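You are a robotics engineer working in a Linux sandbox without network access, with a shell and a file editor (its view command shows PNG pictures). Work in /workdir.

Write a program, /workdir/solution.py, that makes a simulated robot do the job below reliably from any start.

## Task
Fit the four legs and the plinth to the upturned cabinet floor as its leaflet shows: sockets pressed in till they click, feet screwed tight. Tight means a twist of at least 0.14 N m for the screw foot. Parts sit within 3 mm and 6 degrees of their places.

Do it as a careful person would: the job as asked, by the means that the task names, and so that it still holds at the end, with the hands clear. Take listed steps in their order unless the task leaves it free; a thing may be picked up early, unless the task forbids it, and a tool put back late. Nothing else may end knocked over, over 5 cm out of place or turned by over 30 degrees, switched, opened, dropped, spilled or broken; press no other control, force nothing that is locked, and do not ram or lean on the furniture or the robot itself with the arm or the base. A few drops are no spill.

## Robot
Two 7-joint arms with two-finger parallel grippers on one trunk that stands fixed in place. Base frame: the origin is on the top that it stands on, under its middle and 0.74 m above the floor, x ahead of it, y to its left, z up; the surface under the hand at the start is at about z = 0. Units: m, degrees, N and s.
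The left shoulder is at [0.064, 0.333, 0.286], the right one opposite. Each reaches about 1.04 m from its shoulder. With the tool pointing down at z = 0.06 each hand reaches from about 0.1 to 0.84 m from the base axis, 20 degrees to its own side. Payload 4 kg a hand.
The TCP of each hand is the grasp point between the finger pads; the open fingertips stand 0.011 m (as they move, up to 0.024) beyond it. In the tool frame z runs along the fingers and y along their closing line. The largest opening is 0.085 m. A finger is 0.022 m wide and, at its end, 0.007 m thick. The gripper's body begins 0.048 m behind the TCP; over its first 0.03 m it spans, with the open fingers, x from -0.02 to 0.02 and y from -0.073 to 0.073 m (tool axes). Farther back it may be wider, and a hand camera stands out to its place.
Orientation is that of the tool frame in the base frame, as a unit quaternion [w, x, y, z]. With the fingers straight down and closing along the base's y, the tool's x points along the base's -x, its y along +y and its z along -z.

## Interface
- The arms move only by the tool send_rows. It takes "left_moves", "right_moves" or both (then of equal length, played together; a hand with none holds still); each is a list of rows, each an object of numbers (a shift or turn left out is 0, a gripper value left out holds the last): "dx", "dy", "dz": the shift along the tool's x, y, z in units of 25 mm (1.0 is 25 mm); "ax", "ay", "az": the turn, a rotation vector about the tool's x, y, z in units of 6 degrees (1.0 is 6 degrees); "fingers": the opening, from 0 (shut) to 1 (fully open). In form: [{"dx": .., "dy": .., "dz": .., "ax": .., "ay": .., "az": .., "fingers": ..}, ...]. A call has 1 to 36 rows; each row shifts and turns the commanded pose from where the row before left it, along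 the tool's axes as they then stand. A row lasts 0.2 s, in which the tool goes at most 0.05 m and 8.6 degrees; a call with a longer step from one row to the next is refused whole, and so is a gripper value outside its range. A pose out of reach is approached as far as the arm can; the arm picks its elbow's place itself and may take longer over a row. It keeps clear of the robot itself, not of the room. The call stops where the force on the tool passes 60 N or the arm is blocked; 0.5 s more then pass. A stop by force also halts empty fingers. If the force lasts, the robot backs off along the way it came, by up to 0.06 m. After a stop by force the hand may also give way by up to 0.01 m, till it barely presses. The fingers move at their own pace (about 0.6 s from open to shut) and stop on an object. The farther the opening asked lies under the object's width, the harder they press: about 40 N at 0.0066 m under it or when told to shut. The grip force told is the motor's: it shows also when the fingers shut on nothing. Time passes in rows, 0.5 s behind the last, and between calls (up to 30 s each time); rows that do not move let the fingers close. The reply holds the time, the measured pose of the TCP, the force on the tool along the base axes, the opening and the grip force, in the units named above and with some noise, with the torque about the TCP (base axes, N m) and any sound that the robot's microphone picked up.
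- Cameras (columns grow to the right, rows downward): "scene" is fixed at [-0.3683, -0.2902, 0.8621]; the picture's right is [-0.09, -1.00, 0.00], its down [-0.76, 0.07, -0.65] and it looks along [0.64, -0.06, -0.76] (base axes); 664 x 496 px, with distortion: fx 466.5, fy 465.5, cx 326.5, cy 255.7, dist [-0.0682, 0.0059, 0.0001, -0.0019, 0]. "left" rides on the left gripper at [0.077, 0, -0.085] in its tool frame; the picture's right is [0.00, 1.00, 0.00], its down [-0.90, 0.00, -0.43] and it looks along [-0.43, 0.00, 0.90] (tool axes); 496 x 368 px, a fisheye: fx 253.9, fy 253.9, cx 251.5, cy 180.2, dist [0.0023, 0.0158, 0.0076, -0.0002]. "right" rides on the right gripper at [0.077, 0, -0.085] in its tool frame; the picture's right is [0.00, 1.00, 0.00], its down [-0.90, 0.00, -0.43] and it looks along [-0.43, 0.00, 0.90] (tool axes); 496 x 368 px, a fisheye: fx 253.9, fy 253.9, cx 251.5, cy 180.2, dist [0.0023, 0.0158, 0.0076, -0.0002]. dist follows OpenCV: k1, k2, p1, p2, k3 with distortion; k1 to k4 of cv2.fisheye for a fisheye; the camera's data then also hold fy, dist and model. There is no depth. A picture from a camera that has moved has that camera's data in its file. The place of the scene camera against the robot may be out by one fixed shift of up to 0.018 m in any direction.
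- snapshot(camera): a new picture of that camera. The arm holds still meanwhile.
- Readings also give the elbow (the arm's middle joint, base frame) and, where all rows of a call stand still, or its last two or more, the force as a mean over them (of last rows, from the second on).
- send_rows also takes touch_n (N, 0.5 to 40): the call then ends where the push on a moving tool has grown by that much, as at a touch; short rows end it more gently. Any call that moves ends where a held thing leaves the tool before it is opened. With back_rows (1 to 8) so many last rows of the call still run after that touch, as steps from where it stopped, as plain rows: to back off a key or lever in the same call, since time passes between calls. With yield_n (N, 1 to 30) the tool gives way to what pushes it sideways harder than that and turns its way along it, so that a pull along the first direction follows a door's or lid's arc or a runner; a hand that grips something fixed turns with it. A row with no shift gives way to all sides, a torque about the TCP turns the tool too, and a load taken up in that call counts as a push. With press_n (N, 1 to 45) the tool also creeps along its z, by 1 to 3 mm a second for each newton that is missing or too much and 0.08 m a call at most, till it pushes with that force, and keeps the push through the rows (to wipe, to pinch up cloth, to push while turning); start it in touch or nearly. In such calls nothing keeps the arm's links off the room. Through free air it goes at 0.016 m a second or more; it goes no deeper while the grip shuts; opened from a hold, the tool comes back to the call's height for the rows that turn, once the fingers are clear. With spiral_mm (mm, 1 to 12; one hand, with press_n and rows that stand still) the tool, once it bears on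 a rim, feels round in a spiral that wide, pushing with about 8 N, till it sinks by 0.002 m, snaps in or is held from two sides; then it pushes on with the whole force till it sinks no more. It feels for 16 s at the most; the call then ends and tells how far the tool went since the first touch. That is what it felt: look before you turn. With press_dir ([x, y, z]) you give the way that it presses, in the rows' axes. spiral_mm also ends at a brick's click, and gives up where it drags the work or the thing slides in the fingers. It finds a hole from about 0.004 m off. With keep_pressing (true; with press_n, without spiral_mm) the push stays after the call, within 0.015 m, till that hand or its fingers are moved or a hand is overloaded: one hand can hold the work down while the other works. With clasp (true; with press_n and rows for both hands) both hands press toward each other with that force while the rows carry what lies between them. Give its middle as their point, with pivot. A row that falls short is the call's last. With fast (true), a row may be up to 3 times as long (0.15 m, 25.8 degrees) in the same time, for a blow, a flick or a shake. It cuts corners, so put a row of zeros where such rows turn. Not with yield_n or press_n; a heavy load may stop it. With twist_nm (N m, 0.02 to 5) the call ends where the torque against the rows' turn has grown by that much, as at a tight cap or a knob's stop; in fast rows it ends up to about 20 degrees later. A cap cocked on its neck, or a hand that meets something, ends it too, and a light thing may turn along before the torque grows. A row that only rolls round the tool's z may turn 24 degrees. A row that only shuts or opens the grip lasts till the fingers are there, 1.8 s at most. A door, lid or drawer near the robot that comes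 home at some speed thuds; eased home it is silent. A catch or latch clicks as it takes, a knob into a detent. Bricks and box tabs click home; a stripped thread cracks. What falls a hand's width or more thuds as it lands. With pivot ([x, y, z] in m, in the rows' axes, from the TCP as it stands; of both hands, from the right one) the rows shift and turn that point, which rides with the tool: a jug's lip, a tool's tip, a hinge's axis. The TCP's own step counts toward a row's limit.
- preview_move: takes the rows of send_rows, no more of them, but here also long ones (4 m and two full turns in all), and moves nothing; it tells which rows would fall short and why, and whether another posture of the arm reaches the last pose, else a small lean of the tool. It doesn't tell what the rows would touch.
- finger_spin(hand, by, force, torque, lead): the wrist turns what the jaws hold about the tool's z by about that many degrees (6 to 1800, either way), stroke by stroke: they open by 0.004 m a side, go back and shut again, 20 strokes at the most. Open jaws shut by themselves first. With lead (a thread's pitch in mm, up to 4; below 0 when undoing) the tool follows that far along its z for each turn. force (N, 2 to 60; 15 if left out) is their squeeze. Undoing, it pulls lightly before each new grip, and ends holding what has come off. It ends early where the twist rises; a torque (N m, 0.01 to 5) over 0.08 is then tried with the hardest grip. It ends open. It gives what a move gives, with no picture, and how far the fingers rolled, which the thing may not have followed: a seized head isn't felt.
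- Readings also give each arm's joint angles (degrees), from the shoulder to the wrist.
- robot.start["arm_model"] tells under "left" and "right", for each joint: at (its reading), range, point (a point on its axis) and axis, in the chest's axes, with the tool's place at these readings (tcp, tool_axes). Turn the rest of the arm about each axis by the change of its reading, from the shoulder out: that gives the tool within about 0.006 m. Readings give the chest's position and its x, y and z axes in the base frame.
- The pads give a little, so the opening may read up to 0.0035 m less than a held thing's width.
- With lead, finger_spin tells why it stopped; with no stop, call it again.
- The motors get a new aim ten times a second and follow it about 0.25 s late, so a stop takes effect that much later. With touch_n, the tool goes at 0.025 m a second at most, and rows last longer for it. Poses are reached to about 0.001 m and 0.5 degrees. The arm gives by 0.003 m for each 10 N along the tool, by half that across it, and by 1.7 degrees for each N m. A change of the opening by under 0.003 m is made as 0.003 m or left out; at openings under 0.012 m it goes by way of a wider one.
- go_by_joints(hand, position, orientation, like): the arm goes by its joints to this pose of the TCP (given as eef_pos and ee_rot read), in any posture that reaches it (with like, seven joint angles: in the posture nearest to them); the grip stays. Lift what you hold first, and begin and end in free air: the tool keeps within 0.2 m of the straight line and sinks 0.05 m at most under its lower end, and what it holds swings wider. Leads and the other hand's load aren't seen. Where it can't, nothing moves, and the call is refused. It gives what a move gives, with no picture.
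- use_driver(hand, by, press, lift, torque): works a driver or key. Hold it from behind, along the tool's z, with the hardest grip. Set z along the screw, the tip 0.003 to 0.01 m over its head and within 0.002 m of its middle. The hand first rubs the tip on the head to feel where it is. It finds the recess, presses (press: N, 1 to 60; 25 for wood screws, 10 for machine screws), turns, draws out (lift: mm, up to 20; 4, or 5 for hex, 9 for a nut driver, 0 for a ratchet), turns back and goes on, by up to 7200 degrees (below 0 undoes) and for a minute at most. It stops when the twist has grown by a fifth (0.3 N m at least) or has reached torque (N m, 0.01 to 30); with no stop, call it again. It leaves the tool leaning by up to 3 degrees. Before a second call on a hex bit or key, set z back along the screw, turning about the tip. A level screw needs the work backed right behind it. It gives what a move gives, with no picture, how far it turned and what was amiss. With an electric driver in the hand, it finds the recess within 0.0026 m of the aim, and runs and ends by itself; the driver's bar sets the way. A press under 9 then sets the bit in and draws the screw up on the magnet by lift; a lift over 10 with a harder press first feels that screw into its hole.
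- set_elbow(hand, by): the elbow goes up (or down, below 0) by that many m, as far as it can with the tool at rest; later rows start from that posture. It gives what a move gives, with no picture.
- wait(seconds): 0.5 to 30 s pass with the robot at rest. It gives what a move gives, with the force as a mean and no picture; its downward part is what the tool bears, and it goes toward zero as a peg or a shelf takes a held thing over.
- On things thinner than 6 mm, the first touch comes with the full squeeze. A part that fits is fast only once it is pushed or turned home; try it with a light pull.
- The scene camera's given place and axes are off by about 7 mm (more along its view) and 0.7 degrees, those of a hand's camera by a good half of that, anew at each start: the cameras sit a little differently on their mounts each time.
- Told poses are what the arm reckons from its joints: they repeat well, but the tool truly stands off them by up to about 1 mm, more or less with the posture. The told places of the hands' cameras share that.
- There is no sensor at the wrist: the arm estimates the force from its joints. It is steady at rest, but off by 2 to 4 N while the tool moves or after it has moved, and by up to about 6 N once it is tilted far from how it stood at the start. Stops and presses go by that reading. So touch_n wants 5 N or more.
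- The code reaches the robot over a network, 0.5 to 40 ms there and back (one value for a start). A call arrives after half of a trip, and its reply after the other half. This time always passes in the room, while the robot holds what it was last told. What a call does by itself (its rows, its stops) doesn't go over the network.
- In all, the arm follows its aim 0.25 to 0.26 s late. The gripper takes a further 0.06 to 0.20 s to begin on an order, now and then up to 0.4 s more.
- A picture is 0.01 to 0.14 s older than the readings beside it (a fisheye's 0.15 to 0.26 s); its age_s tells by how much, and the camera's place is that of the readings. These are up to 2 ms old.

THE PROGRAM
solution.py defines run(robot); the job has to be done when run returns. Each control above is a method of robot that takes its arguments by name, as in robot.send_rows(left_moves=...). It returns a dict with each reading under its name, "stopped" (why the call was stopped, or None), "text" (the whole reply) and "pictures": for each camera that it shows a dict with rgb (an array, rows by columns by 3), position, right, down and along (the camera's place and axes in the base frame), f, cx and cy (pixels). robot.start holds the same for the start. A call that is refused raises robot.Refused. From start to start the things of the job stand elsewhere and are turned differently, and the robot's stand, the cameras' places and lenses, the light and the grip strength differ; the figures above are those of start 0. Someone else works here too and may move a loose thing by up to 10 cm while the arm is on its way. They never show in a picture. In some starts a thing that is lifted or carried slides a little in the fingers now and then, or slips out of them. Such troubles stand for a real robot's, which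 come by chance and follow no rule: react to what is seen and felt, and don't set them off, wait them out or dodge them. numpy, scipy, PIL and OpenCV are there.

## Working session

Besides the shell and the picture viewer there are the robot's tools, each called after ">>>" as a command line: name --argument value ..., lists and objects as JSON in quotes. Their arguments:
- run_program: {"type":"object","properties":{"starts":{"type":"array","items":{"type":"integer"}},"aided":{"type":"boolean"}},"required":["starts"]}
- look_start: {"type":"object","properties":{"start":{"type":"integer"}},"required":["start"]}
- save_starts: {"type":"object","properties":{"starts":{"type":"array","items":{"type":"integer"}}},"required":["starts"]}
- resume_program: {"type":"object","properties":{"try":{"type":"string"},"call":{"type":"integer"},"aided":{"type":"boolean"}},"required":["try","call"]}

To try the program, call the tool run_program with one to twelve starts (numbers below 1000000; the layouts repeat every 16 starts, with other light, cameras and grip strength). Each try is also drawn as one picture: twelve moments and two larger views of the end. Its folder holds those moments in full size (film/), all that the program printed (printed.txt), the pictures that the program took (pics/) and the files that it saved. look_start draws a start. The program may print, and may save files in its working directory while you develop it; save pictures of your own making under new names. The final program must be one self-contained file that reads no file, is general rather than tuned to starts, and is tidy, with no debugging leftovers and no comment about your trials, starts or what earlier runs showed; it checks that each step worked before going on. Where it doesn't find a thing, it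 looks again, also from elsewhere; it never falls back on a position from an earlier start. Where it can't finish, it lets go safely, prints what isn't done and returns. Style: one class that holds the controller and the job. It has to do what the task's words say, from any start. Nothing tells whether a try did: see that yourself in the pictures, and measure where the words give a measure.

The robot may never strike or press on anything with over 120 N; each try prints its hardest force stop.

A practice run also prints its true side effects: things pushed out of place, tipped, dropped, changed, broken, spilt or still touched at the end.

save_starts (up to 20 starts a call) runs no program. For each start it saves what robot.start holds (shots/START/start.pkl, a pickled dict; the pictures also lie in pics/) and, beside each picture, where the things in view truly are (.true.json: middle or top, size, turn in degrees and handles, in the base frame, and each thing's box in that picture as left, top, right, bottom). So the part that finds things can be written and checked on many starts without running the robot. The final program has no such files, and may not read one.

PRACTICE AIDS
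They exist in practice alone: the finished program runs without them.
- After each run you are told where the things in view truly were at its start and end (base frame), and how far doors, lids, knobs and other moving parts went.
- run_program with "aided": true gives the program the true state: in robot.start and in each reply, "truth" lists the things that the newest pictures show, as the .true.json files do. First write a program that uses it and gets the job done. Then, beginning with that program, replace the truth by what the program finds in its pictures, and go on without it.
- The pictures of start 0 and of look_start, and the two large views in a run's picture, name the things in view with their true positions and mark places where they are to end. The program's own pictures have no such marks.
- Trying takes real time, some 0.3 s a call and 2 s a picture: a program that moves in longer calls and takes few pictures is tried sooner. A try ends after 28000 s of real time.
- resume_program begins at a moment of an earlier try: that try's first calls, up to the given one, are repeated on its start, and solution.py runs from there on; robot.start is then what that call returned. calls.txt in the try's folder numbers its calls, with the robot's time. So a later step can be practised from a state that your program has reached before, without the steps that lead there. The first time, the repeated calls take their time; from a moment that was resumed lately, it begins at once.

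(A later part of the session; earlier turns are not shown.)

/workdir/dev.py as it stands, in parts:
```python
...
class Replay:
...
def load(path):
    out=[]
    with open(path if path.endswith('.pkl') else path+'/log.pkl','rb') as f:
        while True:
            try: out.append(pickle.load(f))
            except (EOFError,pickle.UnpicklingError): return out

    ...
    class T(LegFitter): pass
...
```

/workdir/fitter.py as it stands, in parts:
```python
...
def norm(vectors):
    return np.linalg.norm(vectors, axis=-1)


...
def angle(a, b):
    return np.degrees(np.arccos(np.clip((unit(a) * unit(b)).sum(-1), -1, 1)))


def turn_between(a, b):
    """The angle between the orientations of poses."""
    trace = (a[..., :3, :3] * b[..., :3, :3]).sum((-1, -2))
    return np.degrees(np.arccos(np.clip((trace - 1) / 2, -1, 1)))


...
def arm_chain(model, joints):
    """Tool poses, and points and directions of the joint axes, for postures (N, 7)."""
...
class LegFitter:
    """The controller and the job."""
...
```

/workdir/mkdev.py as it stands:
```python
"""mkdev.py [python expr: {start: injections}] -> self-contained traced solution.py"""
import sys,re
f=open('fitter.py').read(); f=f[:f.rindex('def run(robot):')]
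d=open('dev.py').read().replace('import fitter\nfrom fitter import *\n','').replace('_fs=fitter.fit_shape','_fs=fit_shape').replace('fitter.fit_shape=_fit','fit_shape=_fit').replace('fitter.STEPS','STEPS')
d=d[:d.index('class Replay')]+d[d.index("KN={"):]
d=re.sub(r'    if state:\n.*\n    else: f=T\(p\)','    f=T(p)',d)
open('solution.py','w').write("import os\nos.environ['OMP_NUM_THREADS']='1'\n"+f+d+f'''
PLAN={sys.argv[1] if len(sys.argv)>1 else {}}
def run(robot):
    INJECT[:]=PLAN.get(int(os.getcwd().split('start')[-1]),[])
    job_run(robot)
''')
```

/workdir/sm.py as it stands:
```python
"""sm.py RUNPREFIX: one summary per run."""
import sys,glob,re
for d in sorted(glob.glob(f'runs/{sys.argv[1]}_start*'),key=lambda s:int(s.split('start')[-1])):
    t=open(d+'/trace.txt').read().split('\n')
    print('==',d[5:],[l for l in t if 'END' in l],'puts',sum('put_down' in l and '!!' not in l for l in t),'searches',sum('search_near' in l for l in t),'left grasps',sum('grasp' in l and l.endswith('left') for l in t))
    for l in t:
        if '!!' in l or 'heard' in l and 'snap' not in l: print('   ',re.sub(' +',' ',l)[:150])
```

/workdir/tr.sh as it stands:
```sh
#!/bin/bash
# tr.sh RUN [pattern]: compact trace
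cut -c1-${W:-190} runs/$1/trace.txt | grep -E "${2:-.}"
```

```bash
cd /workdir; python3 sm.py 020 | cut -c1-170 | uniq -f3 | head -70
```

```text
== 020_start100 ['  457 #355  END wall 1224 cpu 58'] puts 12 searches 2 left grasps 0
     220 #131 !! INJECT drop ('socket', 2, 'go_by_joints', 1, 0.5) <[549.2, -596.0, 113.7] tilt0.3 yaw129.8>
     224 #134 !! fit a move was stopped: the held thing left the tool q []
     409 #258 !! put_down there is no clear way for the arm q []
== 020_start101 [' 1505 #681  END wall 4205 cpu 91'] puts 1 searches 3 left grasps 0
     380 #244 !! INJECT drop ('tube', 2, 'go_by_joints', 1, 0.6) <[465.6, -257.2, 110.4] tilt0.8 yaw-43.0>
     383 #247 !! fit a move was stopped: the held thing left the tool q []
     1096 #559 !! INJECT drop ('foot', 3, 'touch', 1, 1) <[371.7, -131.6, 134.8] tilt1.6 yaw-104.8>
     1099 #562 !! fit the foot is not between the fingers q [0.34 0.83 0.85 0.89]
== 020_start102 [' 1771 #865  END wall 4639 cpu 118'] puts 2 searches 6 left grasps 1
     221 #129 !! grasp the hand did not get round the socket q []
     310 #186 !! INJECT drop ('socket', 3, 'touch', 1, 1) <[335.1, -238.3, 40.3] tilt0.1 yaw-45.3>
     314 #189 !! fit a move was stopped: the held thing left the tool q [0.78 0.69 0.8 0.8 ]
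     612 #372 !! INJECT drop ('tube', 4, 'go_by_joints', 1, 0.9) <[373.9, -650.9, 130.7] tilt89.6 yaw155.9>
     616 #375 !! put_down a move was stopped: the held thing left the tool q []
     832 #512 !! fit the plinth does not sit as it should q []
== 020_start103 ['  938 #553  END wall 2527 cpu 111'] puts 3 searches 1 left grasps 0
     469 #316 !! confirm something has come near the plinth q [0.7]
     495 #337 !! INJECT drop ('plinth', 1, 'rows', 1, 1) <[513.5, -250.7, 34.8] tilt0.3 yaw-44.6>
     498 #340 !! fit a move was stopped: the held thing left the tool q []
     575 #365 !! watch a move was stopped: stopped (left hand): the force on the tool passed its limit at 89 N (the readings are from after the stop); the
     584 #370 !! watch a move was stopped: stopped (left hand): the force on the tool passed its limit at 87 N (the readings are from after the stop); the
     677 #416 !! watch a move was stopped: stopped (left hand): the force on the tool passed its limit at 74 N (the readings are from after the stop); the
     726 #444 !! watch a move was stopped: stopped (left hand): the force on the tool passed its limit at 156 N (the readings are from after the stop); th
     739 #450 !! watch a move was stopped: stopped (left hand): the force on the tool passed its limit at 79 N (the readings are from after the stop); the
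     834 #496 !! watch a move was stopped: stopped (left hand): the force on the tool passed its limit at 87 N (the readings are from after the stop); the
     877 #520 !! fit a move was stopped: stopped in row 3 (right hand): the force on the tool changed by as much as was asked; the commanded pose now lies
     913 #543 !! fit a move was stopped: stopped in row 4 (right hand): the force on the tool changed by as much as was asked; the commanded pose now lies
== 020_start104 [' 1469 #667  END wall 4081 cpu 85'] puts 2 searches 3 left grasps 0
     308 #190 !! INJECT drop ('socket', 4, 'go_by_joints', 1, 0.85) <[487.2, -359.6, 111.4] tilt1.6 yaw136.7>
     312 #193 !! fit a move was stopped: the held thing left the tool q []
     484 #295 !! INJECT drop ('tube', 1, 'rows', 2, 1) <[493.7, -745.7, 111.3] tilt0.4 yaw-9.7>
     488 #298 !! fit the tube is not between the fingers q []
== 020_start105 ['  866 #577  END wall 2103 cpu 93'] puts 1 searches 10 left grasps 0
     183 #101 !! INJECT drop ('socket', 1, 'rows', 2, 1) <[511.0, -643.9, 113.1] tilt0.7 yaw36.2>
     186 #104 !! fit the socket is not between the fingers q []
     525 #349 !! INJECT drop ('plinth', 1, 'go_by_joints', 1, 0.7) <[457.6, -310.3, 167.5] tilt8.3 yaw-44.5>
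     528 #352 !! fit a move was stopped: the held thing left the tool q []
     561 #376 !! grasp the fingers did not shut on the plinth q []
     729 #488 !! confirm the foot is not where it was q [0.06]
     801 #529 !! grasp the fingers did not shut on the plinth q []
== 020_start106 [' 1593 #729  END wall 4320 cpu 97'] puts 3 searches 5 left grasps 0
     418 #273 !! INJECT drop ('tube', 3, 'touch', 1, 1) <[372.3, -130.8, 69.8] tilt0.6 yaw135.5>
     421 #276 !! fit the tube is not between the fingers q [0.21 0.69 0.67 0.67]
     1094 #557 !! INJECT drop ('foot', 4, 'go_by_joints', 1, 0.6) <[322.8, -186.0, 137.5] tilt0.3 yaw-65.0>
     1098 #560 !! fit a move was stopped: the held thing left the tool q []
     1139 #584 go_by_joints heard: thud | stopped (right hand): the held thing left the tool; the commanded pose is now the measured one z207.8
     1139 #584 !! fit a move was stopped: stopped (right hand): the held thing left the tool; the commanded pose is now the measured one q []
== 020_start107 [' 1564 #723  END wall 4179 cpu 122'] puts 0 searches 2 left grasps 0
     173 #98 !! grasp the hand did not get round the socket q []
     457 #278 !! INJECT drop ('tube', 2, 'touch', 4, 1) <[480.9, -475.1, 62.4] tilt0.1 yaw-134.8>
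     460 #281 !! fit a move was stopped: the held thing left the tool q [0.86 0.84 0.84 0.86]
     664 #415 !! INJECT drop ('plinth', 1, 'touch', 8, 1) <[352.3, -412.1, 73.0] tilt0.0 yaw-45.1>
     668 #418 !! fit the plinth is not between the fingers q [0.76 0.76 0.74 0.75]
== 020_start108 [' 1377 #616  END wall 3845 cpu 81'] puts 1 searches 1 left grasps 0
== 020_start109 [' 1348 #588  END wall 3785 cpu 77'] puts 1 searches 1 left grasps 0
```

```bash
cd /workdir; W=170 ./tr.sh 020_start100 . | awk '$1>=340' | head -30; python3 - <<'E'
import dev,numpy as np
from fitter import *
for run in ('020_start100','020_start108'):
    calls=dev.load('runs/'+run); rd={}; c=0
    for n,(nm,k,r) in enumerate(calls):
        if isinstance(r,str):
            c+=1
            if c<5 or c%30==0: print(run,n,k['hand'],'from',rd[k['hand']+'_eef_pos'],rd[k['hand']+'_joint angles'],'to',np.round(k['position'],3),np.round(k['like']),'| other',rd['left_joint angles'])
        else: rd.update(r)
    print(calls[0][2]['arm_model']['right']['range'])
E
```

```text
  342 #214    advance 10 -> 0.0004978 F[2.1, -2.1, 0.9] M[0.45, 0.19, -0.01] w53.3 z32.4 
  346 #217   put_down 
  359 #221    advance 6 -> 0.01399 F[0.9, -2.3, 0.8] M[0.29, 0.0, 0.22] w35.9 z35.3 the force on the
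  362 #224  fit socket 2 
  362 #224   search_near [0.3752, -0.6018, 0.0243] 
  377 #237    take_stock -> [] missing []
  387 #240   grasp socket<[389.9, -601.7, 31.1] tilt67.2 yaw-0.1> grip(lean -50 h41 o53) right
  388 #242    confirm ->  q[0.76] err[-1.5  0.1  1.4] tilt 113.2/113 yaw -0.2
  396 #245    advance 10 -> 0.0008422 F[2.1, -2.3, 0.7] M[0.2, 0.02, 0.38] w53.3 z23.8 
  400 #248   put_down 
  409 #258   !! put_down there is no clear way for the arm q []
  409 #258  recover 
  411 #259  put_down 
  411 #267  !! put_down there is no clear way for the arm q []
  411 #267  recover 
  413 #268  put_down 
  413 #276  !! put_down there is no clear way for the arm q []
  413 #276  recover 
  415 #277  put_down 
  415 #285  !! put_down there is no clear way for the arm q []
  415 #285  recover 
  416 #286  put_down 
  416 #294  !! put_down there is no clear way for the arm q []
  416 #294  recover 
  418 #295  put_down 
  418 #303  !! put_down there is no clear way for the arm q []
  418 #303  recover 
  420 #304  put_down 
  420 #312  !! put_down there is no clear way for the arm q []
  420 #312  recover 
020_start100 250 right from [0.3472, -0.601, 0.3045] [-96.2, 12.2, -9.6, 131.7, 105.7, -65.3, -40.5] to [ 0.315 -0.657  0.223] [-19.  27.  -1. 113.  55.  68.  43.] | other [30.9, -4.0, 58.6, 106.2, 3.3, 75.8, -108.1]
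020_start100 251 right from [0.3472, -0.601, 0.3045] [-96.2, 12.2, -9.6, 131.7, 105.7, -65.3, -40.5] to [ 0.37  -0.797  0.181] [-72.  26. -22. 114.  70.  12.   5.] | other [30.9, -4.0, 58.6, 106.2, 3.3, 75.8, -108.1]
020_start100 253 right from [0.3762, -0.7284, 0.2081] [-44.2, 16.3, 12.8, 119.0, 143.8, -15.0, -65.7] to [ 0.315 -0.657  0.153] [  3.  38.  30. 117.  46.  47.  46.] | other [30.9, -4.0, 58.6, 106.2, 3.3, 75.8, -108.1]
020_start100 254 right from [0.3762, -0.7284, 0.2081] [-44.2, 16.3, 12.8, 119.0, 143.8, -15.0, -65.7] to [ 0.126 -0.873  0.235] [-68.  24.   1. 102.  44.  41. -38.] | other [30.9, -4.0, 58.6, 106.2, 3.3, 75.8, -108.1]
020_start100 283 right from [0.3754, -0.7279, 0.2685] [-33.8, 10.6, 24.4, 113.3, 156.2, -26.1, -78.6] to [ 0.315 -0.657  0.153] [-39.  40. -30. 115.  69.  76.  24.] | other [30.9, -4.0, 58.5, 106.2, 3.3, 75.8, -108.1]
020_start100 317 right from [0.3757, -0.7273, 0.3483] [-28.5, 5.4, 28.8, 103.2, 167.0, -40.1, -89.8] to [ 0.564 -0.812  0.361] [-33.  24.   2. 100. 105.  22. -26.] | other [30.9, -4.0, 58.5, 106.2, 3.3, 75.8, -108.1]
[[-175.0, 175.0], [-126.0, 126.0], [-175.0, 175.0], [2.0, 145.0], [-175.0, 175.0], [-117.0, 117.0], [-175.0, 175.0]]
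020_start108 327 right from [0.3244, -0.5451, 0.2243] [-63.0, 7.9, -7.3, 118.4, -22.7, 52.7, 2.2] to [ 0.518 -0.347  0.249] [ 37.  30.  -0. 131. -89. -68.  21.] | other [29.0, -3.8, 56.3, 106.2, 3.5, 75.8, -108.5]
020_start108 329 right from [0.5246, -0.4377, 0.23] [46.3, 25.4, 77.8, 117.2, -48.5, 37.6, -2.7] to [ 0.518 -0.347  0.199] [ 59.  42.  31. 133. -86. -49.   9.] | other [29.0, -3.8, 56.3, 106.2, 3.5, 75.8, -108.6]
020_start108 330 right from [0.5246, -0.4377, 0.23] [46.3, 25.4, 77.8, 117.2, -48.5, 37.6, -2.7] to [ 0.595 -0.392  0.31 ] [  19.   14.    7.  112. -113.  -38.   66.] | other [29.0, -3.8, 56.3, 106.2, 3.5, 75.8, -108.6]
[[-175.0, 175.0], [-126.0, 126.0], [-175.0, 175.0], [2.0, 145.0], [-175.0, 175.0], [-117.0, 117.0], [-175.0, 175.0]]
```

```bash
cd /workdir; W=150 ./tr.sh 020_start100 "grasp|put_down|fit |confirm" | awk '$1>=220 && $1<=400'; cat > t25.py <<'E'
import dev,numpy as np,glob,pickle
from fitter import *
class R: Refused=Exception
rows=[]
for run in sorted(glob.glob('runs/01[89]_start*')+glob.glob('runs/020_start*')):
    calls=dev.load(run); r=R(); r.start=calls[0][2]; f=LegFitter(r); rd={}
    for n,(nm,k,r) in enumerate(calls):
        if nm=='go_by_joints':
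            h=k['hand']; rows.append(dict(run=run[5:],n=n,hand=h,a=np.array(rd[h+'_joint angles']),b=np.array(k['like']),arm=f.arms[h],ok=not isinstance(r,str),w=rd[h+'_width'],g=rd[h+'_gripper_force'],end=None if isinstance(r,str) else np.array(r[h+'_joint angles']),dt=None if isinstance(r,str) else r['clock']-rd['clock'],stop=None if isinstance(r,str) else r['stopped']))
        if not isinstance(r,str): rd.update(r)
pickle.dump(rows,open('v/hops.pkl','wb'))
E
python3 t25.py; cat > t26.py <<'E'
import pickle,numpy as np
from fitter import *
rows=pickle.load(open('v/hops.pkl','rb')); F=[]
for r in rows:
    P=arm_chain(r['arm'],np.linspace(r['a'],r['b'],40))[0]; p=P[:,:3,3]
    rv=Rotation.from_matrix(P[0,:3,:3].T@P[-1,:3,:3]).as_rotvec(); S=P[0,:3,:3]@Rotation.from_rotvec(np.linspace(0,1,40)[:,None]*rv).as_matrix()
    tilt=angle(P[:,:3,2],-Z)
    r['f']=[norm(p-np.linspace(p[0],p[-1],40)).max(),p[[0,-1],2].min()-p[:,2].min(),turn_between(P,S).max(),angle(P[:,:3,2],S[:,:,2]).max(),tilt.max(),tilt.max()-tilt[[0,-1]].max(),r['a'][5]*r['b'][5]<0,r['g']>10,abs(r['a']-r['b']).max()]
    F.append(r['f'])
F=np.array(F,float); ok=np.array([r['ok'] for r in rows]); np.set_printoptions(precision=3,suppress=True,linewidth=150)
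print(len(F),(~ok).sum()); print('dev sink rotdev zdev tilt tiltover flip held span')
print('ok max',F[ok].max(0)); print('ok held max',F[ok&(F[:,7]>0)].max(0), 'flips held ok',(ok&(F[:,7]>0)&(F[:,6]>0)).sum(),'flips ok',(ok&(F[:,6]>0)).sum())
for r in [r for r in rows if not r['ok']][::4]+[r for r in rows if not r['ok']][-3:]: print(r['run'],r['n'],np.array(r['f'],float))
print('landed elsewhere'); 
for r in rows:
    if r['ok'] and abs(r['end']-r['b']).max()>6 and not r['stop']: print(r['run'],r['n'],r['a'].round(),r['b'].round(),r['end'].round(),r['dt'])
E
python3 t26.py
```

```text
  224 #134  !! fit a move was stopped: the held thing left the tool q []
  224 #135  fit socket 0 
  246 #149   grasp socket<[141.0, -26.9, 10.5] tilt23.6 yaw146.6> grip(lean -0 h40 o53) right
  247 #151    confirm ->  q[0.76] err[ 0.3 -0.  -0.8] tilt 24.0/24 yaw -0.3
  258 #157  fit socket 0 
  285 #177  fit socket 3 
  290 #179   grasp socket<[89.8, -232.5, 0.2] tilt0.3 yaw134.3> grip(lean -30 h42 o53) right
  291 #181    confirm ->  q[0.87] err[-0.6 -0.3 -0.2] tilt 0.4/0 yaw 0.2
  301 #187  fit socket 3 
  325 #206  fit socket 2 
  334 #209   grasp socket<[625.6, -682.3, 51.4] tilt33.1 yaw-44.6> grip(lean -90 h31 o53) right
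  335 #211    confirm ->  q[0.65] err[ 0.3  0.5 -0.4] tilt 147.0/147 yaw -0.1
  346 #217   put_down 
  362 #224  fit socket 2 
  387 #240   grasp socket<[389.9, -601.7, 31.1] tilt67.2 yaw-0.1> grip(lean -50 h41 o53) right
  388 #242    confirm ->  q[0.76] err[-1.5  0.1  1.4] tilt 113.2/113 yaw -0.2
  400 #248   put_down 
4370 95
dev sink rotdev zdev tilt tiltover flip held span
ok max [  0.171   0.04  177.602  61.909  85.848   7.735   1.      1.    306.418]
ok held max [  0.166   0.04  177.02   50.995  80.185   6.479   1.      1.    306.418] flips held ok 3 flips ok 24
018_start6 178 [ 0.151  0.    23.329 23.277 47.83  12.185  1.     1.    84.525]
020_start100 250 [  0.146   0.039  21.487  21.452  63.179   0.      1.      1.    132.896]
020_start100 255 [  0.144   0.     22.737  22.644  55.943  22.855   1.      1.    108.946]
020_start100 260 [ 0.055  0.    10.28  10.274 55.278  0.294  1.     1.    59.907]
020_start100 264 [ 0.087  0.    14.272 14.267 64.798  0.896  1.     1.    64.315]
020_start100 269 [ 0.059  0.    11.094 11.076 57.055  0.352  1.     1.    62.557]
020_start100 273 [ 0.092  0.    15.143 15.126 67.113  0.961  1.     1.    66.637]
020_start100 278 [ 0.064  0.    11.927 11.891 58.733  0.41   1.     1.    65.112]
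020_start100 282 [ 0.096  0.    16.016 15.982 69.261  1.026  1.     1.    68.897]
020_start100 287 [ 0.068  0.    12.745 12.686 60.178  0.465  1.     1.    67.467]
020_start100 291 [ 0.101  0.    16.857 16.798 71.087  1.085  1.     1.    70.933]
020_start100 296 [ 0.073  0.    13.599 13.508 61.544  0.525  1.     1.    69.753]
020_start100 300 [ 0.105  0.    17.718 17.63  72.777  1.151  1.     1.    72.855]
020_start100 305 [ 0.077  0.    14.42  14.29  62.772  0.604  1.     1.    71.747]
020_start100 309 [ 0.11   0.    18.517 18.39  74.241  1.234  1.     1.    74.396]
020_start100 314 [ 0.082  0.    15.321 15.14  63.914  0.692  1.     1.    73.827]
020_start100 318 [ 0.114  0.    19.364 19.186 75.585  1.31   1.     1.    75.851]
020_start100 323 [ 0.086  0.    16.273 16.03  65.096  0.823  1.     1.    75.972]
020_start100 328 [  0.155   0.     28.993  26.849  63.608   6.467   1.      1.    103.079]
020_start100 333 [ 0.077  0.    14.703 13.232 58.257  1.255  1.     1.    71.923]
020_start100 337 [ 0.151  0.    30.277 28.658 66.626  9.625  1.     1.    97.836]
020_start100 342 [ 0.092  0.    17.306 15.784 59.786  2.748  1.     1.    77.023]
020_start100 346 [  0.169   0.     34.216  32.567  69.792  12.755   1.      1.    102.936]
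020_start108 327 [  0.156   0.027  12.23   11.902  70.      0.      1.      1.    121.166]
020_start108 327 [  0.156   0.027  12.23   11.902  70.      0.      1.      1.    121.166]
020_start108 329 [ 0.069  0.016  4.797  4.523 70.     0.     1.     1.    86.328]
020_start108 330 [ 0.095  0.    16.647 16.545 54.713  4.618  1.     1.    75.499]
landed elsewhere
018_start0 269 [-40.  30.  -2. 111. -46.  43. 118.] [-26.  26.   0. 120. -47.  44. 129.] [-27.  24.   1. 121. -50.  36. 130.] 1.8000000000000114
018_start0 277 [-28.  20.   4. 117. -42.  46. 123.] [-15.   7.   0. 129. -12.  25. 166.] [-21.   7.  -6. 129. -10.  26. 164.] 2.8000000000000114
018_start1 3 [ -12.   14.   28.   87.   -6.   80. -140.] [ -30.   -1.    0.  105.    0.   76. -135.] [ -23.   -1.    7.  105.    0.   76. -135.] 2.5999999999999996
018_start1 66 [ -9.   3. -29. 128.  10.  68.  75.] [-99.  -1.   0. 132. -13.  66. 166.] [-92.  -1.   8. 132. -12.  66. 166.] 5.3999999999999915
018_start1 81 [ 73.   7.  -0. 123. -10.  68.  32.] [ 96.   4.  36. 104.  12.  98.  56.] [ 89.   4.  29. 104.  12.  98.  55.] 2.5
018_start1 511 [-18.  27.   0.  97.   6.  76.  -4.] [ 17.   4.   0. 132.  24.  53.  67.] [ 10.   4.  -7. 131.  25.  53.  67.] 4.300000000000068
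018_start1 544 [ -3.  10. -33. 130.  12.  62. 142.] [ 31.  -2. -30. 124.  -1.  58. 139.] [ 23.  -2. -38. 124.  -1.  58. 140.] 2.2000000000000455
018_start1 748 [113.  -0. -64. 130.  16.  65.  -6.] [ 66.   0.   0. 134. -22.  57. -72.] [ 54.   0. -12. 134. -22.  56. -72.] 4.2000000000000455
018_start1 769 [ 123.    7.   -5.  128.   24.   69. -150.] [ 113.   -5.   20.  136.   29.   66. -162.] [ 103.   -5.   11.  136.   28.   65. -161.] 1.599999999999909
018_start10 63 [-26.   7.  -0. 120.  -7.  72. 109.] [ 18.  -4. -30. 132.  12.  67.  86.] [ 12.  -4. -35. 132.  12.  67.  86.] 2.700000000000003
018_start10 311 [  78.   35.   -1.  109.   36.   65. -143.] [  33.   -2.    0.  140.  -11.   23. -144.] [  41.   -3.    8.  140.  -10.   23. -145.] 3.1999999999999886
018_start10 375 [  18.    6.    4.  132.  -23.   26. -135.] [ -30.   -1.    0.  105.    0.   76. -135.] [ -13.   -1.   17.  105.    0.   76. -135.] 3.2000000000000455
018_start11 332 [  6.  26.  -2.  59. -19.  95.  82.] [-30.  -1.   0. 105.   0.  76.  90.] [-24.  -1.   6. 105.   0.  76.  90.] 2.699999999999932
018_start11 536 [ 24.   6.  -4. 126.  55.  50. -66.] [  1.  -3.   0. 123.  20.  47. -92.] [  9.  -3.   9. 124.  20.  47. -93.] 2.6000000000001364
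018_start13 180 [ -6.   4.  -1. 141.  35.  23. -26.] [-38.   1.   0. 138. -27.  28. -99.] [-21.   1.  18. 138. -28.  28. -98.] 4.5
018_start13 206 [105. -12. -16. 108.   2. 101.  59.] [143.  -1.   0. 136.  14.  62.  89.] [133.  -1. -10. 136.  14.  62.  89.] 2.599999999999966
018_start13 398 [131. -10. -33. 135.  14.  63.  89.] [ 95.  -3.  16. 144.  47.  52. 107.] [ 87.  -3.   9. 143.  46.  52. 107.] 6.100000000000023
018_start13 414 [-25.  28.  -1.  98. -20.  64.  75.] [ 20.  -3.   0. 129.  25.  47. 124.] [ 13.  -2.  -7. 129.  25.  47. 124.] 3.199999999999932
018_start13 518 [108.  -5. -33. 133.  11.  68.  -6.] [ 32.  -3.   0. 132. -11.  68. -46.] [ 42.  -3.   9. 132. -11.  68. -47.] 4.199999999999932
018_start13 527 [ 66.  30. -29.  85.  15.  69. -17.] [ 68.   2.   1. 116. -22.  57.  85.] [ 60.   2.  -7. 115. -22.  57.  84.] 13.899999999999977
018_start13 633 [-73. -10.   5. 137. -17.  65.   7.] [-15.   2. -30. 137. -29.  40.  47.] [-22.   2. -38. 136. -28.  40.  46.] 3.5
018_start13 650 [104.  -2. -32. 131.  14.  66.  -3.] [ 37.   0.   0. 129. -13.  68. -70.] [ 49.  -0.  12. 129. -13.  68. -70.] 4.100000000000023
018_start13 768 [129.  -7.  -5. 111.  14.  90. -16.] [135.   1.   0. 128.  15.  66. -23.] [127.   1.  -8. 128.  16.  66. -23.] 1.900000000000091
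018_start13 932 [ 64.  -3.   1. 119.   1.  51.  78.] [ 83.   3.   0. 127.  22.  35. 121.] [ 72.   4. -11. 127.  23.  36. 119.] 2.900000000000091
018_start13 1193 [ -37.   -9.    1.  132.    0.   57. -142.] [  11.   -2.  -61.  137.   19.   55. -105.] [  18.   -2.  -55.  137.   19.   55. -105.] 3.400000000000091
018_start13 1206 [  74.    7.   11.  110.  -12.   86. -127.] [128. -23.   9. 122.   2.  74. -94.] [122. -23.   6. 122.   0.  74. -90.] 2.7000000000000455
018_start13 1223 [ 141.    3.   14.  120.    7.   90. -157.] [ 115.  -26.   53.  144.   26.   43. -145.] [ 109.  -23.   51.  144.   21.   41. -137.] 3.2000000000000455
018_start13 1362 [ 82.  -5.   0. 125.  21.  65. -27.] [ 95.  -3.   0. 129.  24.  59.  -8.] [ 88.  -3.  -6. 129.  23.  58.  -7.] 1.7999999999997272
018_start13 1368 [ 77.  -4.   1. 130.   5.  73. -18.] [114.  -2.   0. 128.  -8.  72.  10.] [ 95.  -2. -19. 128.  -9.  72.  10.] 2.5
018_start13 1371 [ 95.  -2. -19. 128.  -9.  72.  10.] [146.   2. -30. 133.  18.  60.  72.] [138.   2. -38. 133.  19.  60.  72.] 3.900000000000091
018_start14 201 [-24.  59.   0.  32.  -0.  89. -33.] [ 24.  -1.   0. 134.  -0.  47. -83.] [ 17.  -0.  -6. 134.   0.  47. -83.] 5.300000000000011
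018_start14 485 [-36.  20.  -1. 110. -18.  64. 125.] [ 17.  -2.   0. 138.  29.  38.  81.] [  6.  -2. -11. 137.  28.  38.  82.] 3.1000000000000227
018_start14 537 [ 98.  -4.  -3. 129.  -4.  75.  40.] [ 32.  -2.   0. 131. -11.  68. -46.] [ 45.  -2.  13. 132. -11.  68. -46.] 5.100000000000023
018_start14 556 [ -7.  10.   2. 113.  -0.  57. -51.] [ 20.  -2.   0. 139.  16.  24.   7.] [  4.  -2. -15. 139.  15.  24.   8.] 3.7999999999999545
018_start14 778 [-80.  18.  -6. 133.  68. -18. -38.] [-26.  -0.   0. 128.  12.  34. -43.] [-36.  -0. -10. 128.  11.  33. -42.] 3.7000000000000455
018_start14 817 [131.  -5.  -3. 143.  29.  45. -54.] [149.   1.   0. 128.  11.  69. -54.] [137.   1. -12. 128.  11.  68. -55.] 2.0
018_start14 820 [137.   1. -12. 128.  11.  68. -55.] [123.  -6.  10. 120.   5.  88. -69.] [116.  -6.   4. 120.   4.  88. -67.] 2.400000000000091
018_start14 839 [ 78.   3.   8. 143.  29.  57. -80.] [129.   6. -10. 126.  13.  80. -43.] [122.   6. -18. 126.  14.  81. -44.] 2.7000000000000455
018_start14 873 [ 85.  -9. -31. 131.  -5.  57. -53.] [140.  -0. -30. 134.   4.  66. -12.] [123.   0. -46. 134.   4.  66. -12.] 2.8999999999998636
018_start14 957 [ 16. -16.  -2. 142. -25.  51. -42.] [ 62.   0.   0. 122.  -0.  58.  -1.] [ 55.   0.  -6. 122.   0.  58.  -1.] 2.900000000000091
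018_start14 961 [ 59. -11. -26. 121.  22.  97. -20.] [106.  -1.   0. 131.  23.  58.  61.] [ 89.  -0. -16. 130.  23.  58.  61.] 4.800000000000182
018_start14 967 [ 86. -10.  -2. 133.  -0.  57.  72.] [127.   1. -30. 129.   9.  69.  59.] [116.   1. -41. 129.   9.  69.  59.] 2.3999999999998636
018_start3 87 [ 75. -13. -33. 101.  -8.  90. 132.] [ 32.  -4.  38. 122. -22.  94. 130.] [ 23.  -3.  30. 122. -22.  94. 131.] 3.799999999999997
018_start3 392 [  6.  26.  -0.  60. -20.  95.  83.] [-30.  -1.   0. 105.  -0.  76.  90.] [-24.  -1.   6. 105.  -0.  76.  90.] 2.7000000000000455
018_start3 575 [ 10.  22.  -1.  87.  -3.  91. -71.] [ 55.  -3.   0. 117.  21.  71. -42.] [ 46.  -3.  -7. 117.  21.  70. -42.] 2.7000000000000455
018_start5 514 [ 7. 12. -3. 99. 20. 59. 40.] [-27.   3.   0. 116. -13.  44.  -4.] [-18.   3.  10. 116. -14.  44.  -4.] 3.099999999999909
018_start6 3 [  -9.    8.   26.   91.   -4.   81. -144.] [   0.   -2.   30.  106.    1.   76. -151.] [  -6.   -2.   24.  106.    1.   76. -150.] 2.0999999999999996
018_start6 165 [ 22.  18.  -1. 123.   2.  38.  21.] [-30.  -1.   0. 105.   0.  76.  15.] [-23.  -1.   8. 105.  -0.  76.  15.] 3.5
018_start6 190 [ 15.  32. -18.  71. -60.   7. -48.] [-30.  -1.   0. 105.   0.  76. -45.] [-23.  -1.   8. 105.   0.  76. -45.] 4.199999999999989
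018_start6 590 [ 155.   -0.   17.  129.   -6.   45. -112.] [128.   0.  48. 140. -10.  49. -97.] [121.   0.  40. 140. -10.  49. -98.] 2.0
018_start6 626 [ 25.   6.  -3. 127.  55.  49. -66.] [  1.  -2.   0. 123.  20.  46. -93.] [ 11.  -3.   9. 124.  21.  47. -94.] 2.6000000000001364
018_start9 3 [   7.    9.   37.   90.   -6.   82. -149.] [   0.   -2.   30.  106.    1.   76. -151.] [   7.   -2.   37.  106.    1.   76. -151.] 2.1
019_start0 431 [38. 14. 16. 84.  6. 73. 18.] [  0.  -2.  30. 106.   1.  76.  14.] [  8.  -2.  37. 106.   1.  76.  14.] 2.400000000000091
019_start0 467 [  3.  -3.  -7. 127.  -2.  56. 141.] [ 11.  -4.   0. 127.   0.  56. 139.] [  3.  -3.  -8. 127.  -1.  56. 140.] 1.1000000000000227
019_start0 613 [ 24.   6.  -4. 126.  54.  50. -65.] [  1.  -3.   0. 123.  19.  47. -93.] [ 10.  -3.   8. 123.  20.  48. -94.] 2.5
019_start1 3 [ -12.   14.   28.   87.   -7.   80. -140.] [ -30.   -1.    0.  105.    0.   76. -135.] [ -24.   -1.    6.  105.    0.   76. -135.] 2.8
019_start1 66 [ -8.   2. -27. 128.  10.  68.  76.] [-99.  -0.   0. 131. -13.  66. 166.] [-67.  -2.  32. 132. -12.  66. 165.] 5.299999999999997
019_start1 81 [ 73.   7.  -0. 123. -10.  69.  32.] [103.  -1.  31. 108.  -1.  94.  40.] [ 88.  -1.  17. 108.  -2.  94.  40.] 2.299999999999997
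019_start1 402 [  5.  -3.  -6. 127.  -0.  57. 139.] [ 11.  -4.   0. 128.   0.  56. 139.] [  5.  -4.  -6. 127.  -1.  56. 140.] 1.0
019_start1 561 [  8.  22.  -2.  86.  -3.  92. -49.] [-30.  -1.   0. 105.   0.  76. -45.] [-23.  -1.   7. 105.   0.  76. -45.] 2.7999999999999545
019_start10 63 [-26.   7.  -0. 120.  -7.  72. 108.] [ 19.  -4. -30. 131.  12.  67.  85.] [ 12.  -4. -36. 132.  12.  67.  86.] 2.6999999999999886
019_start10 67 [-23. -12.   0. 109.  -2.  99.  84.] [-64.   2.  30. 137. -16.  58.  85.] [-58.   2.  37. 137. -16.  58.  86.] 2.6999999999999886
019_start10 551 [ 29.  10.  -3. 118.  52.  54. -64.] [  15.    3.    0.  118.   22.   51. -127.] [  21.    3.    7.  118.   22.   51. -126.] 4.0
019_start12 66 [ -8.   1. -27. 128.  10.  69.  76.] [-75.  -3.  30. 134.  -9.  67. 149.] [-67.  -4.  37. 134.  -8.  67. 148.] 4.400000000000006
019_start12 299 [ 34.   7.  -9. 144.  70.  52.   8.] [-30.  -1.   0. 105.   0.  76.  30.] [ -5.  -2.  25. 106.   0.  76.  30.] 4.199999999999989
019_start12 399 [ 32.  11.  18.  88.  -7.  73. 107.] [  0.  -2.  30. 106.   1.  76. 104.] [  6.  -2.  36. 106.   1.  76. 104.] 2.2000000000000455
019_start12 606 [ 24.   5.  -5. 126.  54.  51. -65.] [ -21.    2.    0.  112.  -10.   48. -113.] [  -3.    1.   19.  112.  -10.   48. -112.] 3.900000000000091
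019_start13 66 [ -9.   0. -27. 129.  10.  69.  78.] [-76.  -3.  30. 134.  -9.  67. 151.] [-68.  -4.  38. 134.  -8.  67. 150.] 4.5
019_start13 82 [ 82.  -7.  -0. 131.  -0.  56.  58.] [119.   4. -30. 126.  13.  69.  65.] [113.   4. -37. 125.  14.  69.  63.] 2.299999999999997
019_start13 138 [-20.   8.  -2. 136.  28.  20.  -8.] [-37.   5.  -0. 140.  11.  15. -73.] [-30.   5.   7. 140.   7.  15. -69.] 4.100000000000023
019_start13 643 [ -7.  -4.  -3. 122.  -2.  42.  25.] [-37.   1.   0. 119. -17.  45.   7.] [-23.   1.  14. 120. -18.  45.   8.] 2.2999999999999545
019_start14 565 [ 10.  23.  -1.  85.  -3.  92. -50.] [-30.  -1.   0. 105.  -0.  76. -45.] [-24.  -1.   7. 105.  -0.  76. -44.] 2.900000000000091
019_start15 445 [  4.  -4.  -6. 128.  -1.  56. 125.] [ 11.  -4.   0. 127.   0.  56. 124.] [  5.  -4.  -6. 127.  -0.  56. 124.] 0.8999999999999773
019_start15 606 [-13.  24.   1.  75.  -0.  81. -46.] [ 29.   5.   0. 126.  53.  51. -64.] [ 24.   5.  -6. 126.  53.  52. -65.] 3.400000000000091
019_start15 609 [ 24.   5.  -6. 126.  53.  52. -65.] [ -22.    1.    0.  111.  -10.   49. -112.] [  -4.    1.   19.  112.  -11.   50. -112.] 4.0
019_start15 621 [ 10.  23.  -0.  84.  -3.  93. -50.] [-30.  -1.   0. 105.   0.  76. -45.] [-24.  -1.   7. 105.  -0.  76. -45.] 2.8999999999998636
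019_start2 66 [ -8.   1. -28. 128.   9.  70.  74.] [-95.  -8.   0. 136. -14.  68.   2.] [-89.  -8.   6. 136. -13.  68.   1.] 4.5
019_start2 420 [  4.  -3.  -7. 127.  -1.  57. 125.] [ 11.  -4.   0. 127.   0.  56. 124.] [  4.  -4.  -7. 127.  -0.  56. 124.] 1.0
019_start2 566 [ 26.   5.  -3. 125.  53.  52. -64.] [   8.   -3.    0.  123.   21.   49. -120.] [  14.   -3.    6.  123.   22.   49. -121.] 3.7000000000000455
019_start4 66 [ -9.   1. -28. 128.  10.  70.  76.] [-73.  -4.  30. 133.  -9.  68. 148.] [-66.  -4.  36. 134.  -8.  68. 147.] 4.5
019_start4 410 [  5.  -3.  -6. 127.  -0.  56. 139.] [ 11.  -3.   0. 127.   0.  56. 139.] [  5.  -3.  -6. 127.  -0.  56. 139.] 0.8999999999999773
019_start4 779 [-70.   2.   7. 135. -24.  27.  17.] [-30.  -1.   0. 105.  -0.  76.  15.] [-44.  -0. -14. 104.   0.  76.  15.] 3.2000000000000455
019_start7 330 [ 36.  15.  15.  87.  -4.  69. -29.] [  0.  -2.  30. 106.   1.  76. -31.] [  7.  -2.  37. 106.   1.  76. -31.] 2.5
019_start7 531 [-13.  24.   1.  76.  -1.  80. -66.] [ 29.   5.   0. 126.  53.  51. -64.] [ 23.   5.  -6. 125.  53.  52. -65.] 3.5
019_start7 546 [ 10.  23.  -0.  84.  -3.  93. -50.] [-30.  -1.   0. 105.   0.  76. -45.] [-24.  -1.   6. 105.  -0.  76. -44.] 2.900000000000091
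019_start9 3 [   7.    9.   37.   90.   -6.   82. -149.] [   0.   -2.   30.  106.    1.   76. -151.] [   7.   -2.   37.  106.    1.   76. -151.] 2.2
019_start9 349 [ 82.  25.  -1. 107.  61.  27. -34.] [ 57.   7.  29.  97.  30.  63. -27.] [ 52.   7.  22.  97.  31.  64. -28.] 2.800000000000068
019_start9 556 [ 26.   5.  -3. 125.  53.  51. -64.] [   8.   -2.    0.  123.   21.   49. -120.] [  15.   -3.    7.  123.   22.   50. -121.] 3.599999999999909
019_start9 568 [ 10.  23.  -0.  83.  -3.  93. -50.] [-30.  -1.   0. 105.   0.  76. -45.] [-24.  -1.   7. 105.   0.  76. -45.] 2.900000000000091
020_start100 355 [ 11.  57.  68. 126.  32. -44.  23.] [-30.  -1.   0. 105.   0.  76.  30.] [-21.  -1.   9. 105.   0.  76.  30.] 6.699999999999989
020_start101 78 [ 13.   4.  -2. 134. -31.  40.  49.] [ 48.   1.   0. 128. -16.  65.  40.] [ 31.   2. -18. 127. -16.  65.  39.] 2.200000000000003
020_start101 87 [117.   7. -62. 136.  25.  57. 105.] [ 50.   1. -28. 133.   2.  51. 140.] [ 57.   1. -21. 133.   2.  52. 141.] 33.80000000000001
020_start101 486 [ 10.   7.  -7. 117.   1.  61.  87.] [ 17.   2.   0. 122.  -0.  56.  88.] [ 10.   2.  -7. 122.   0.  56.  88.] 1.0
020_start102 85 [109. -18.  -1. 135.  -0.  63. 130.] [137.  -4.   3. 117.   6.  88.  95.] [130.  -4.  -3. 117.   6.  88.  96.] 2.700000000000003
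020_start102 407 [ 28.   8. -16. 117.  17.  43. 118.] [ 19.  29. -43. 123.  63.   3.  33.] [ 20.  29. -42. 124.  57.   2.  40.] 4.899999999999977
020_start102 517 [-13.  10.  -2. 117.   0.  53.  11.] [ 17.  -2.   0. 137.  29.  39.  42.] [  6.  -2. -10. 137.  28.  39.  42.] 2.2999999999999545
020_start102 566 [-10.   9.   2. 117.  -0.  53. -28.] [ 17.  -2.   0. 137.  29.  39. 101.] [  4.  -2. -12. 137.  28.  38. 103.] 7.399999999999977
020_start102 612 [-11.   9.   1. 117.  -0.  54. -28.] [ 17.  -2.   0. 137.  29.  39. 101.] [  3.  -2. -13. 137.  28.  38. 103.] 7.300000000000068
020_start102 658 [-10.   9.   1. 117.   0.  53. -29.] [ 17.  -2.   0. 137.  29.  39. 101.] [  3.  -2. -13. 137.  28.  38. 103.] 7.2999999999999545
020_start102 853 [ -7.  -3.  -3. 121.  -2.  43.  25.] [-36.  -2.   0. 123. -17.  44. -14.] [-23.  -2.  12. 124. -16.  44. -15.] 2.7000000000000455
020_start103 54 [61. 36. -2. 74. -5. 88. 57.] [ 75.   2.   0. 121.  -0.  57.  65.] [ 68.   2.  -7. 121.   0.  57.  65.] 2.799999999999997
020_start103 356 [  68.   56.   58.   63.   99. -100.  -18.] [ 83.  29.  70. 115.  98. -95. -13.] [ 80.  26.  64. 115.  99. -91. -13.] 3.2000000000000455
020_start103 360 [ 79.  20.  -0. 113.  61.  25. -11.] [ 56.   7.  29. 107.  32.  54. -13.] [ 50.   6.  23. 107.  32.  54. -14.] 2.199999999999932
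020_start104 84 [ 70. -12. -58. 134.  -5.  59. 137.] [ 83.  -0. -30. 126.  -0.  54. 107.] [ 76.  -0. -37. 126.  -0.  54. 108.] 2.0999999999999943
020_start104 655 [ 24.   6.  -4. 127.  55.  49. -67.] [  1.  -3.   0. 124.  20.  47. -93.] [ 10.  -3.   8. 124.  21.  47. -94.] 2.5
020_start105 414 [  33.    1.   -0.  129.   21.   54. -118.] [   3.   -0.    0.  135.    2.   26. -145.] [  17.   -1.   14.  135.    2.   26. -144.] 2.2000000000000455
020_start105 460 [ 23.   2.  -5. 141.  27.  21. -12.] [ -7.   2.   0. 136. -30.  33. -90.] [  6.   2.  13. 136. -30.  33. -89.] 4.699999999999932
020_start105 480 [ 27.  13.  -1. 118.  28.  46.  13.] [ -7.  -0.   0. 143.  -9.  17. -24.] [ -1.  -0.   7. 144.  -9.  17. -24.] 2.7000000000000455
020_start105 577 [  29.   18.    0.  128.   52.   37. -117.] [ -30.   -1.    0.  105.    0.   76. -120.] [ -21.   -1.    9.  105.    0.   76. -120.] 3.3999999999999773
020_start106 547 [ -1.  27.  18.  89.  -8.  66. -36.] [ 38.  -1.   0. 128.   0.  53.  32.] [ 32.  -1.  -7. 128.   0.  53.  32.] 4.400000000000091
020_start106 717 [ -2.  -2.  -3. 122.   0.  40.  39.] [-28.   3.   0. 117. -13.  44.  -4.] [-17.   3.  12. 117. -14.  44.  -3.] 3.0
020_start107 204 [ 54.  -3. -32. 127.  14.  70.  29.] [ 87.  -4. -14. 129.  -5.  76.  32.] [ 81.  -4. -20. 129.  -6.  76.  32.] 2.1000000000000227
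020_start107 711 [ -7.  -3.  -3. 122.  -2.  41.  26.] [-38.   2.   0. 119. -18.  44.   9.] [-24.   2.  15. 120. -19.  44.  10.] 2.2999999999999545
020_start108 604 [ 23.   4.  -6. 126.  54.  51. -65.] [ -21.    1.    0.  112.  -10.   48. -113.] [  -4.    1.   18.  113.  -10.   48. -113.] 3.900000000000091
020_start108 616 [ 10.  22.  -0.  85.  -3.  92. -49.] [-30.  -1.   0. 105.   0.  76. -45.] [-24.  -1.   7. 105.   0.  76. -45.] 2.7999999999999545
020_start109 395 [38. 14. 15. 84.  7. 73. 17.] [  0.  -2.  30. 106.   1.  76.  14.] [  7.  -2.  36. 106.   1.  76.  14.] 2.2999999999999545
020_start109 576 [ 24.   4.  -5. 127.  54.  50. -65.] [ -21.    2.    0.  112.  -10.   48. -114.] [  -3.    1.   19.  113.  -11.   48. -112.] 4.0
```

```bash
cd /workdir; ls; wc -l src/*.py
```

```text
__pycache__
all3.sh
build.py
calib0.py
calib1.py
cam0.py
cl.py
dev.py
ds.py
fitter.py
fp.py
kin0.py
lib0.py
m2.py
meas.py
mk_hand.py
mkdev.py
mont.py
mv.py
p1.py
p2.py
pics
rep.py
rp.py
runs
see.py
shots
sm.py
sol_dev.py
solution.py
src
src_ctx5_a
src_ctx6_a
st.py
start0
t1.py
t10.py
t11.py
t12.py
t13.py
t14.py
t15.py
t16.py
t17.py
t18.py
t19.py
t2.py
t20.py
t21.py
t22.py
t23.py
t24.py
t25.py
t26.py
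t3.py
t4.py
t5.py
t6.py
t7.py
t8.py
t9.py
tab.py
tr.sh
v
   426 src/00_head.py
   201 src/10_vision.py
   392 src/15_parts.py
   356 src/20_robot.py
    83 src/25_search.py
   117 src/30_plan.py
   147 src/40_handle.py
   338 src/50_job.py
     3 src/90_tail.py
  2063 total
```

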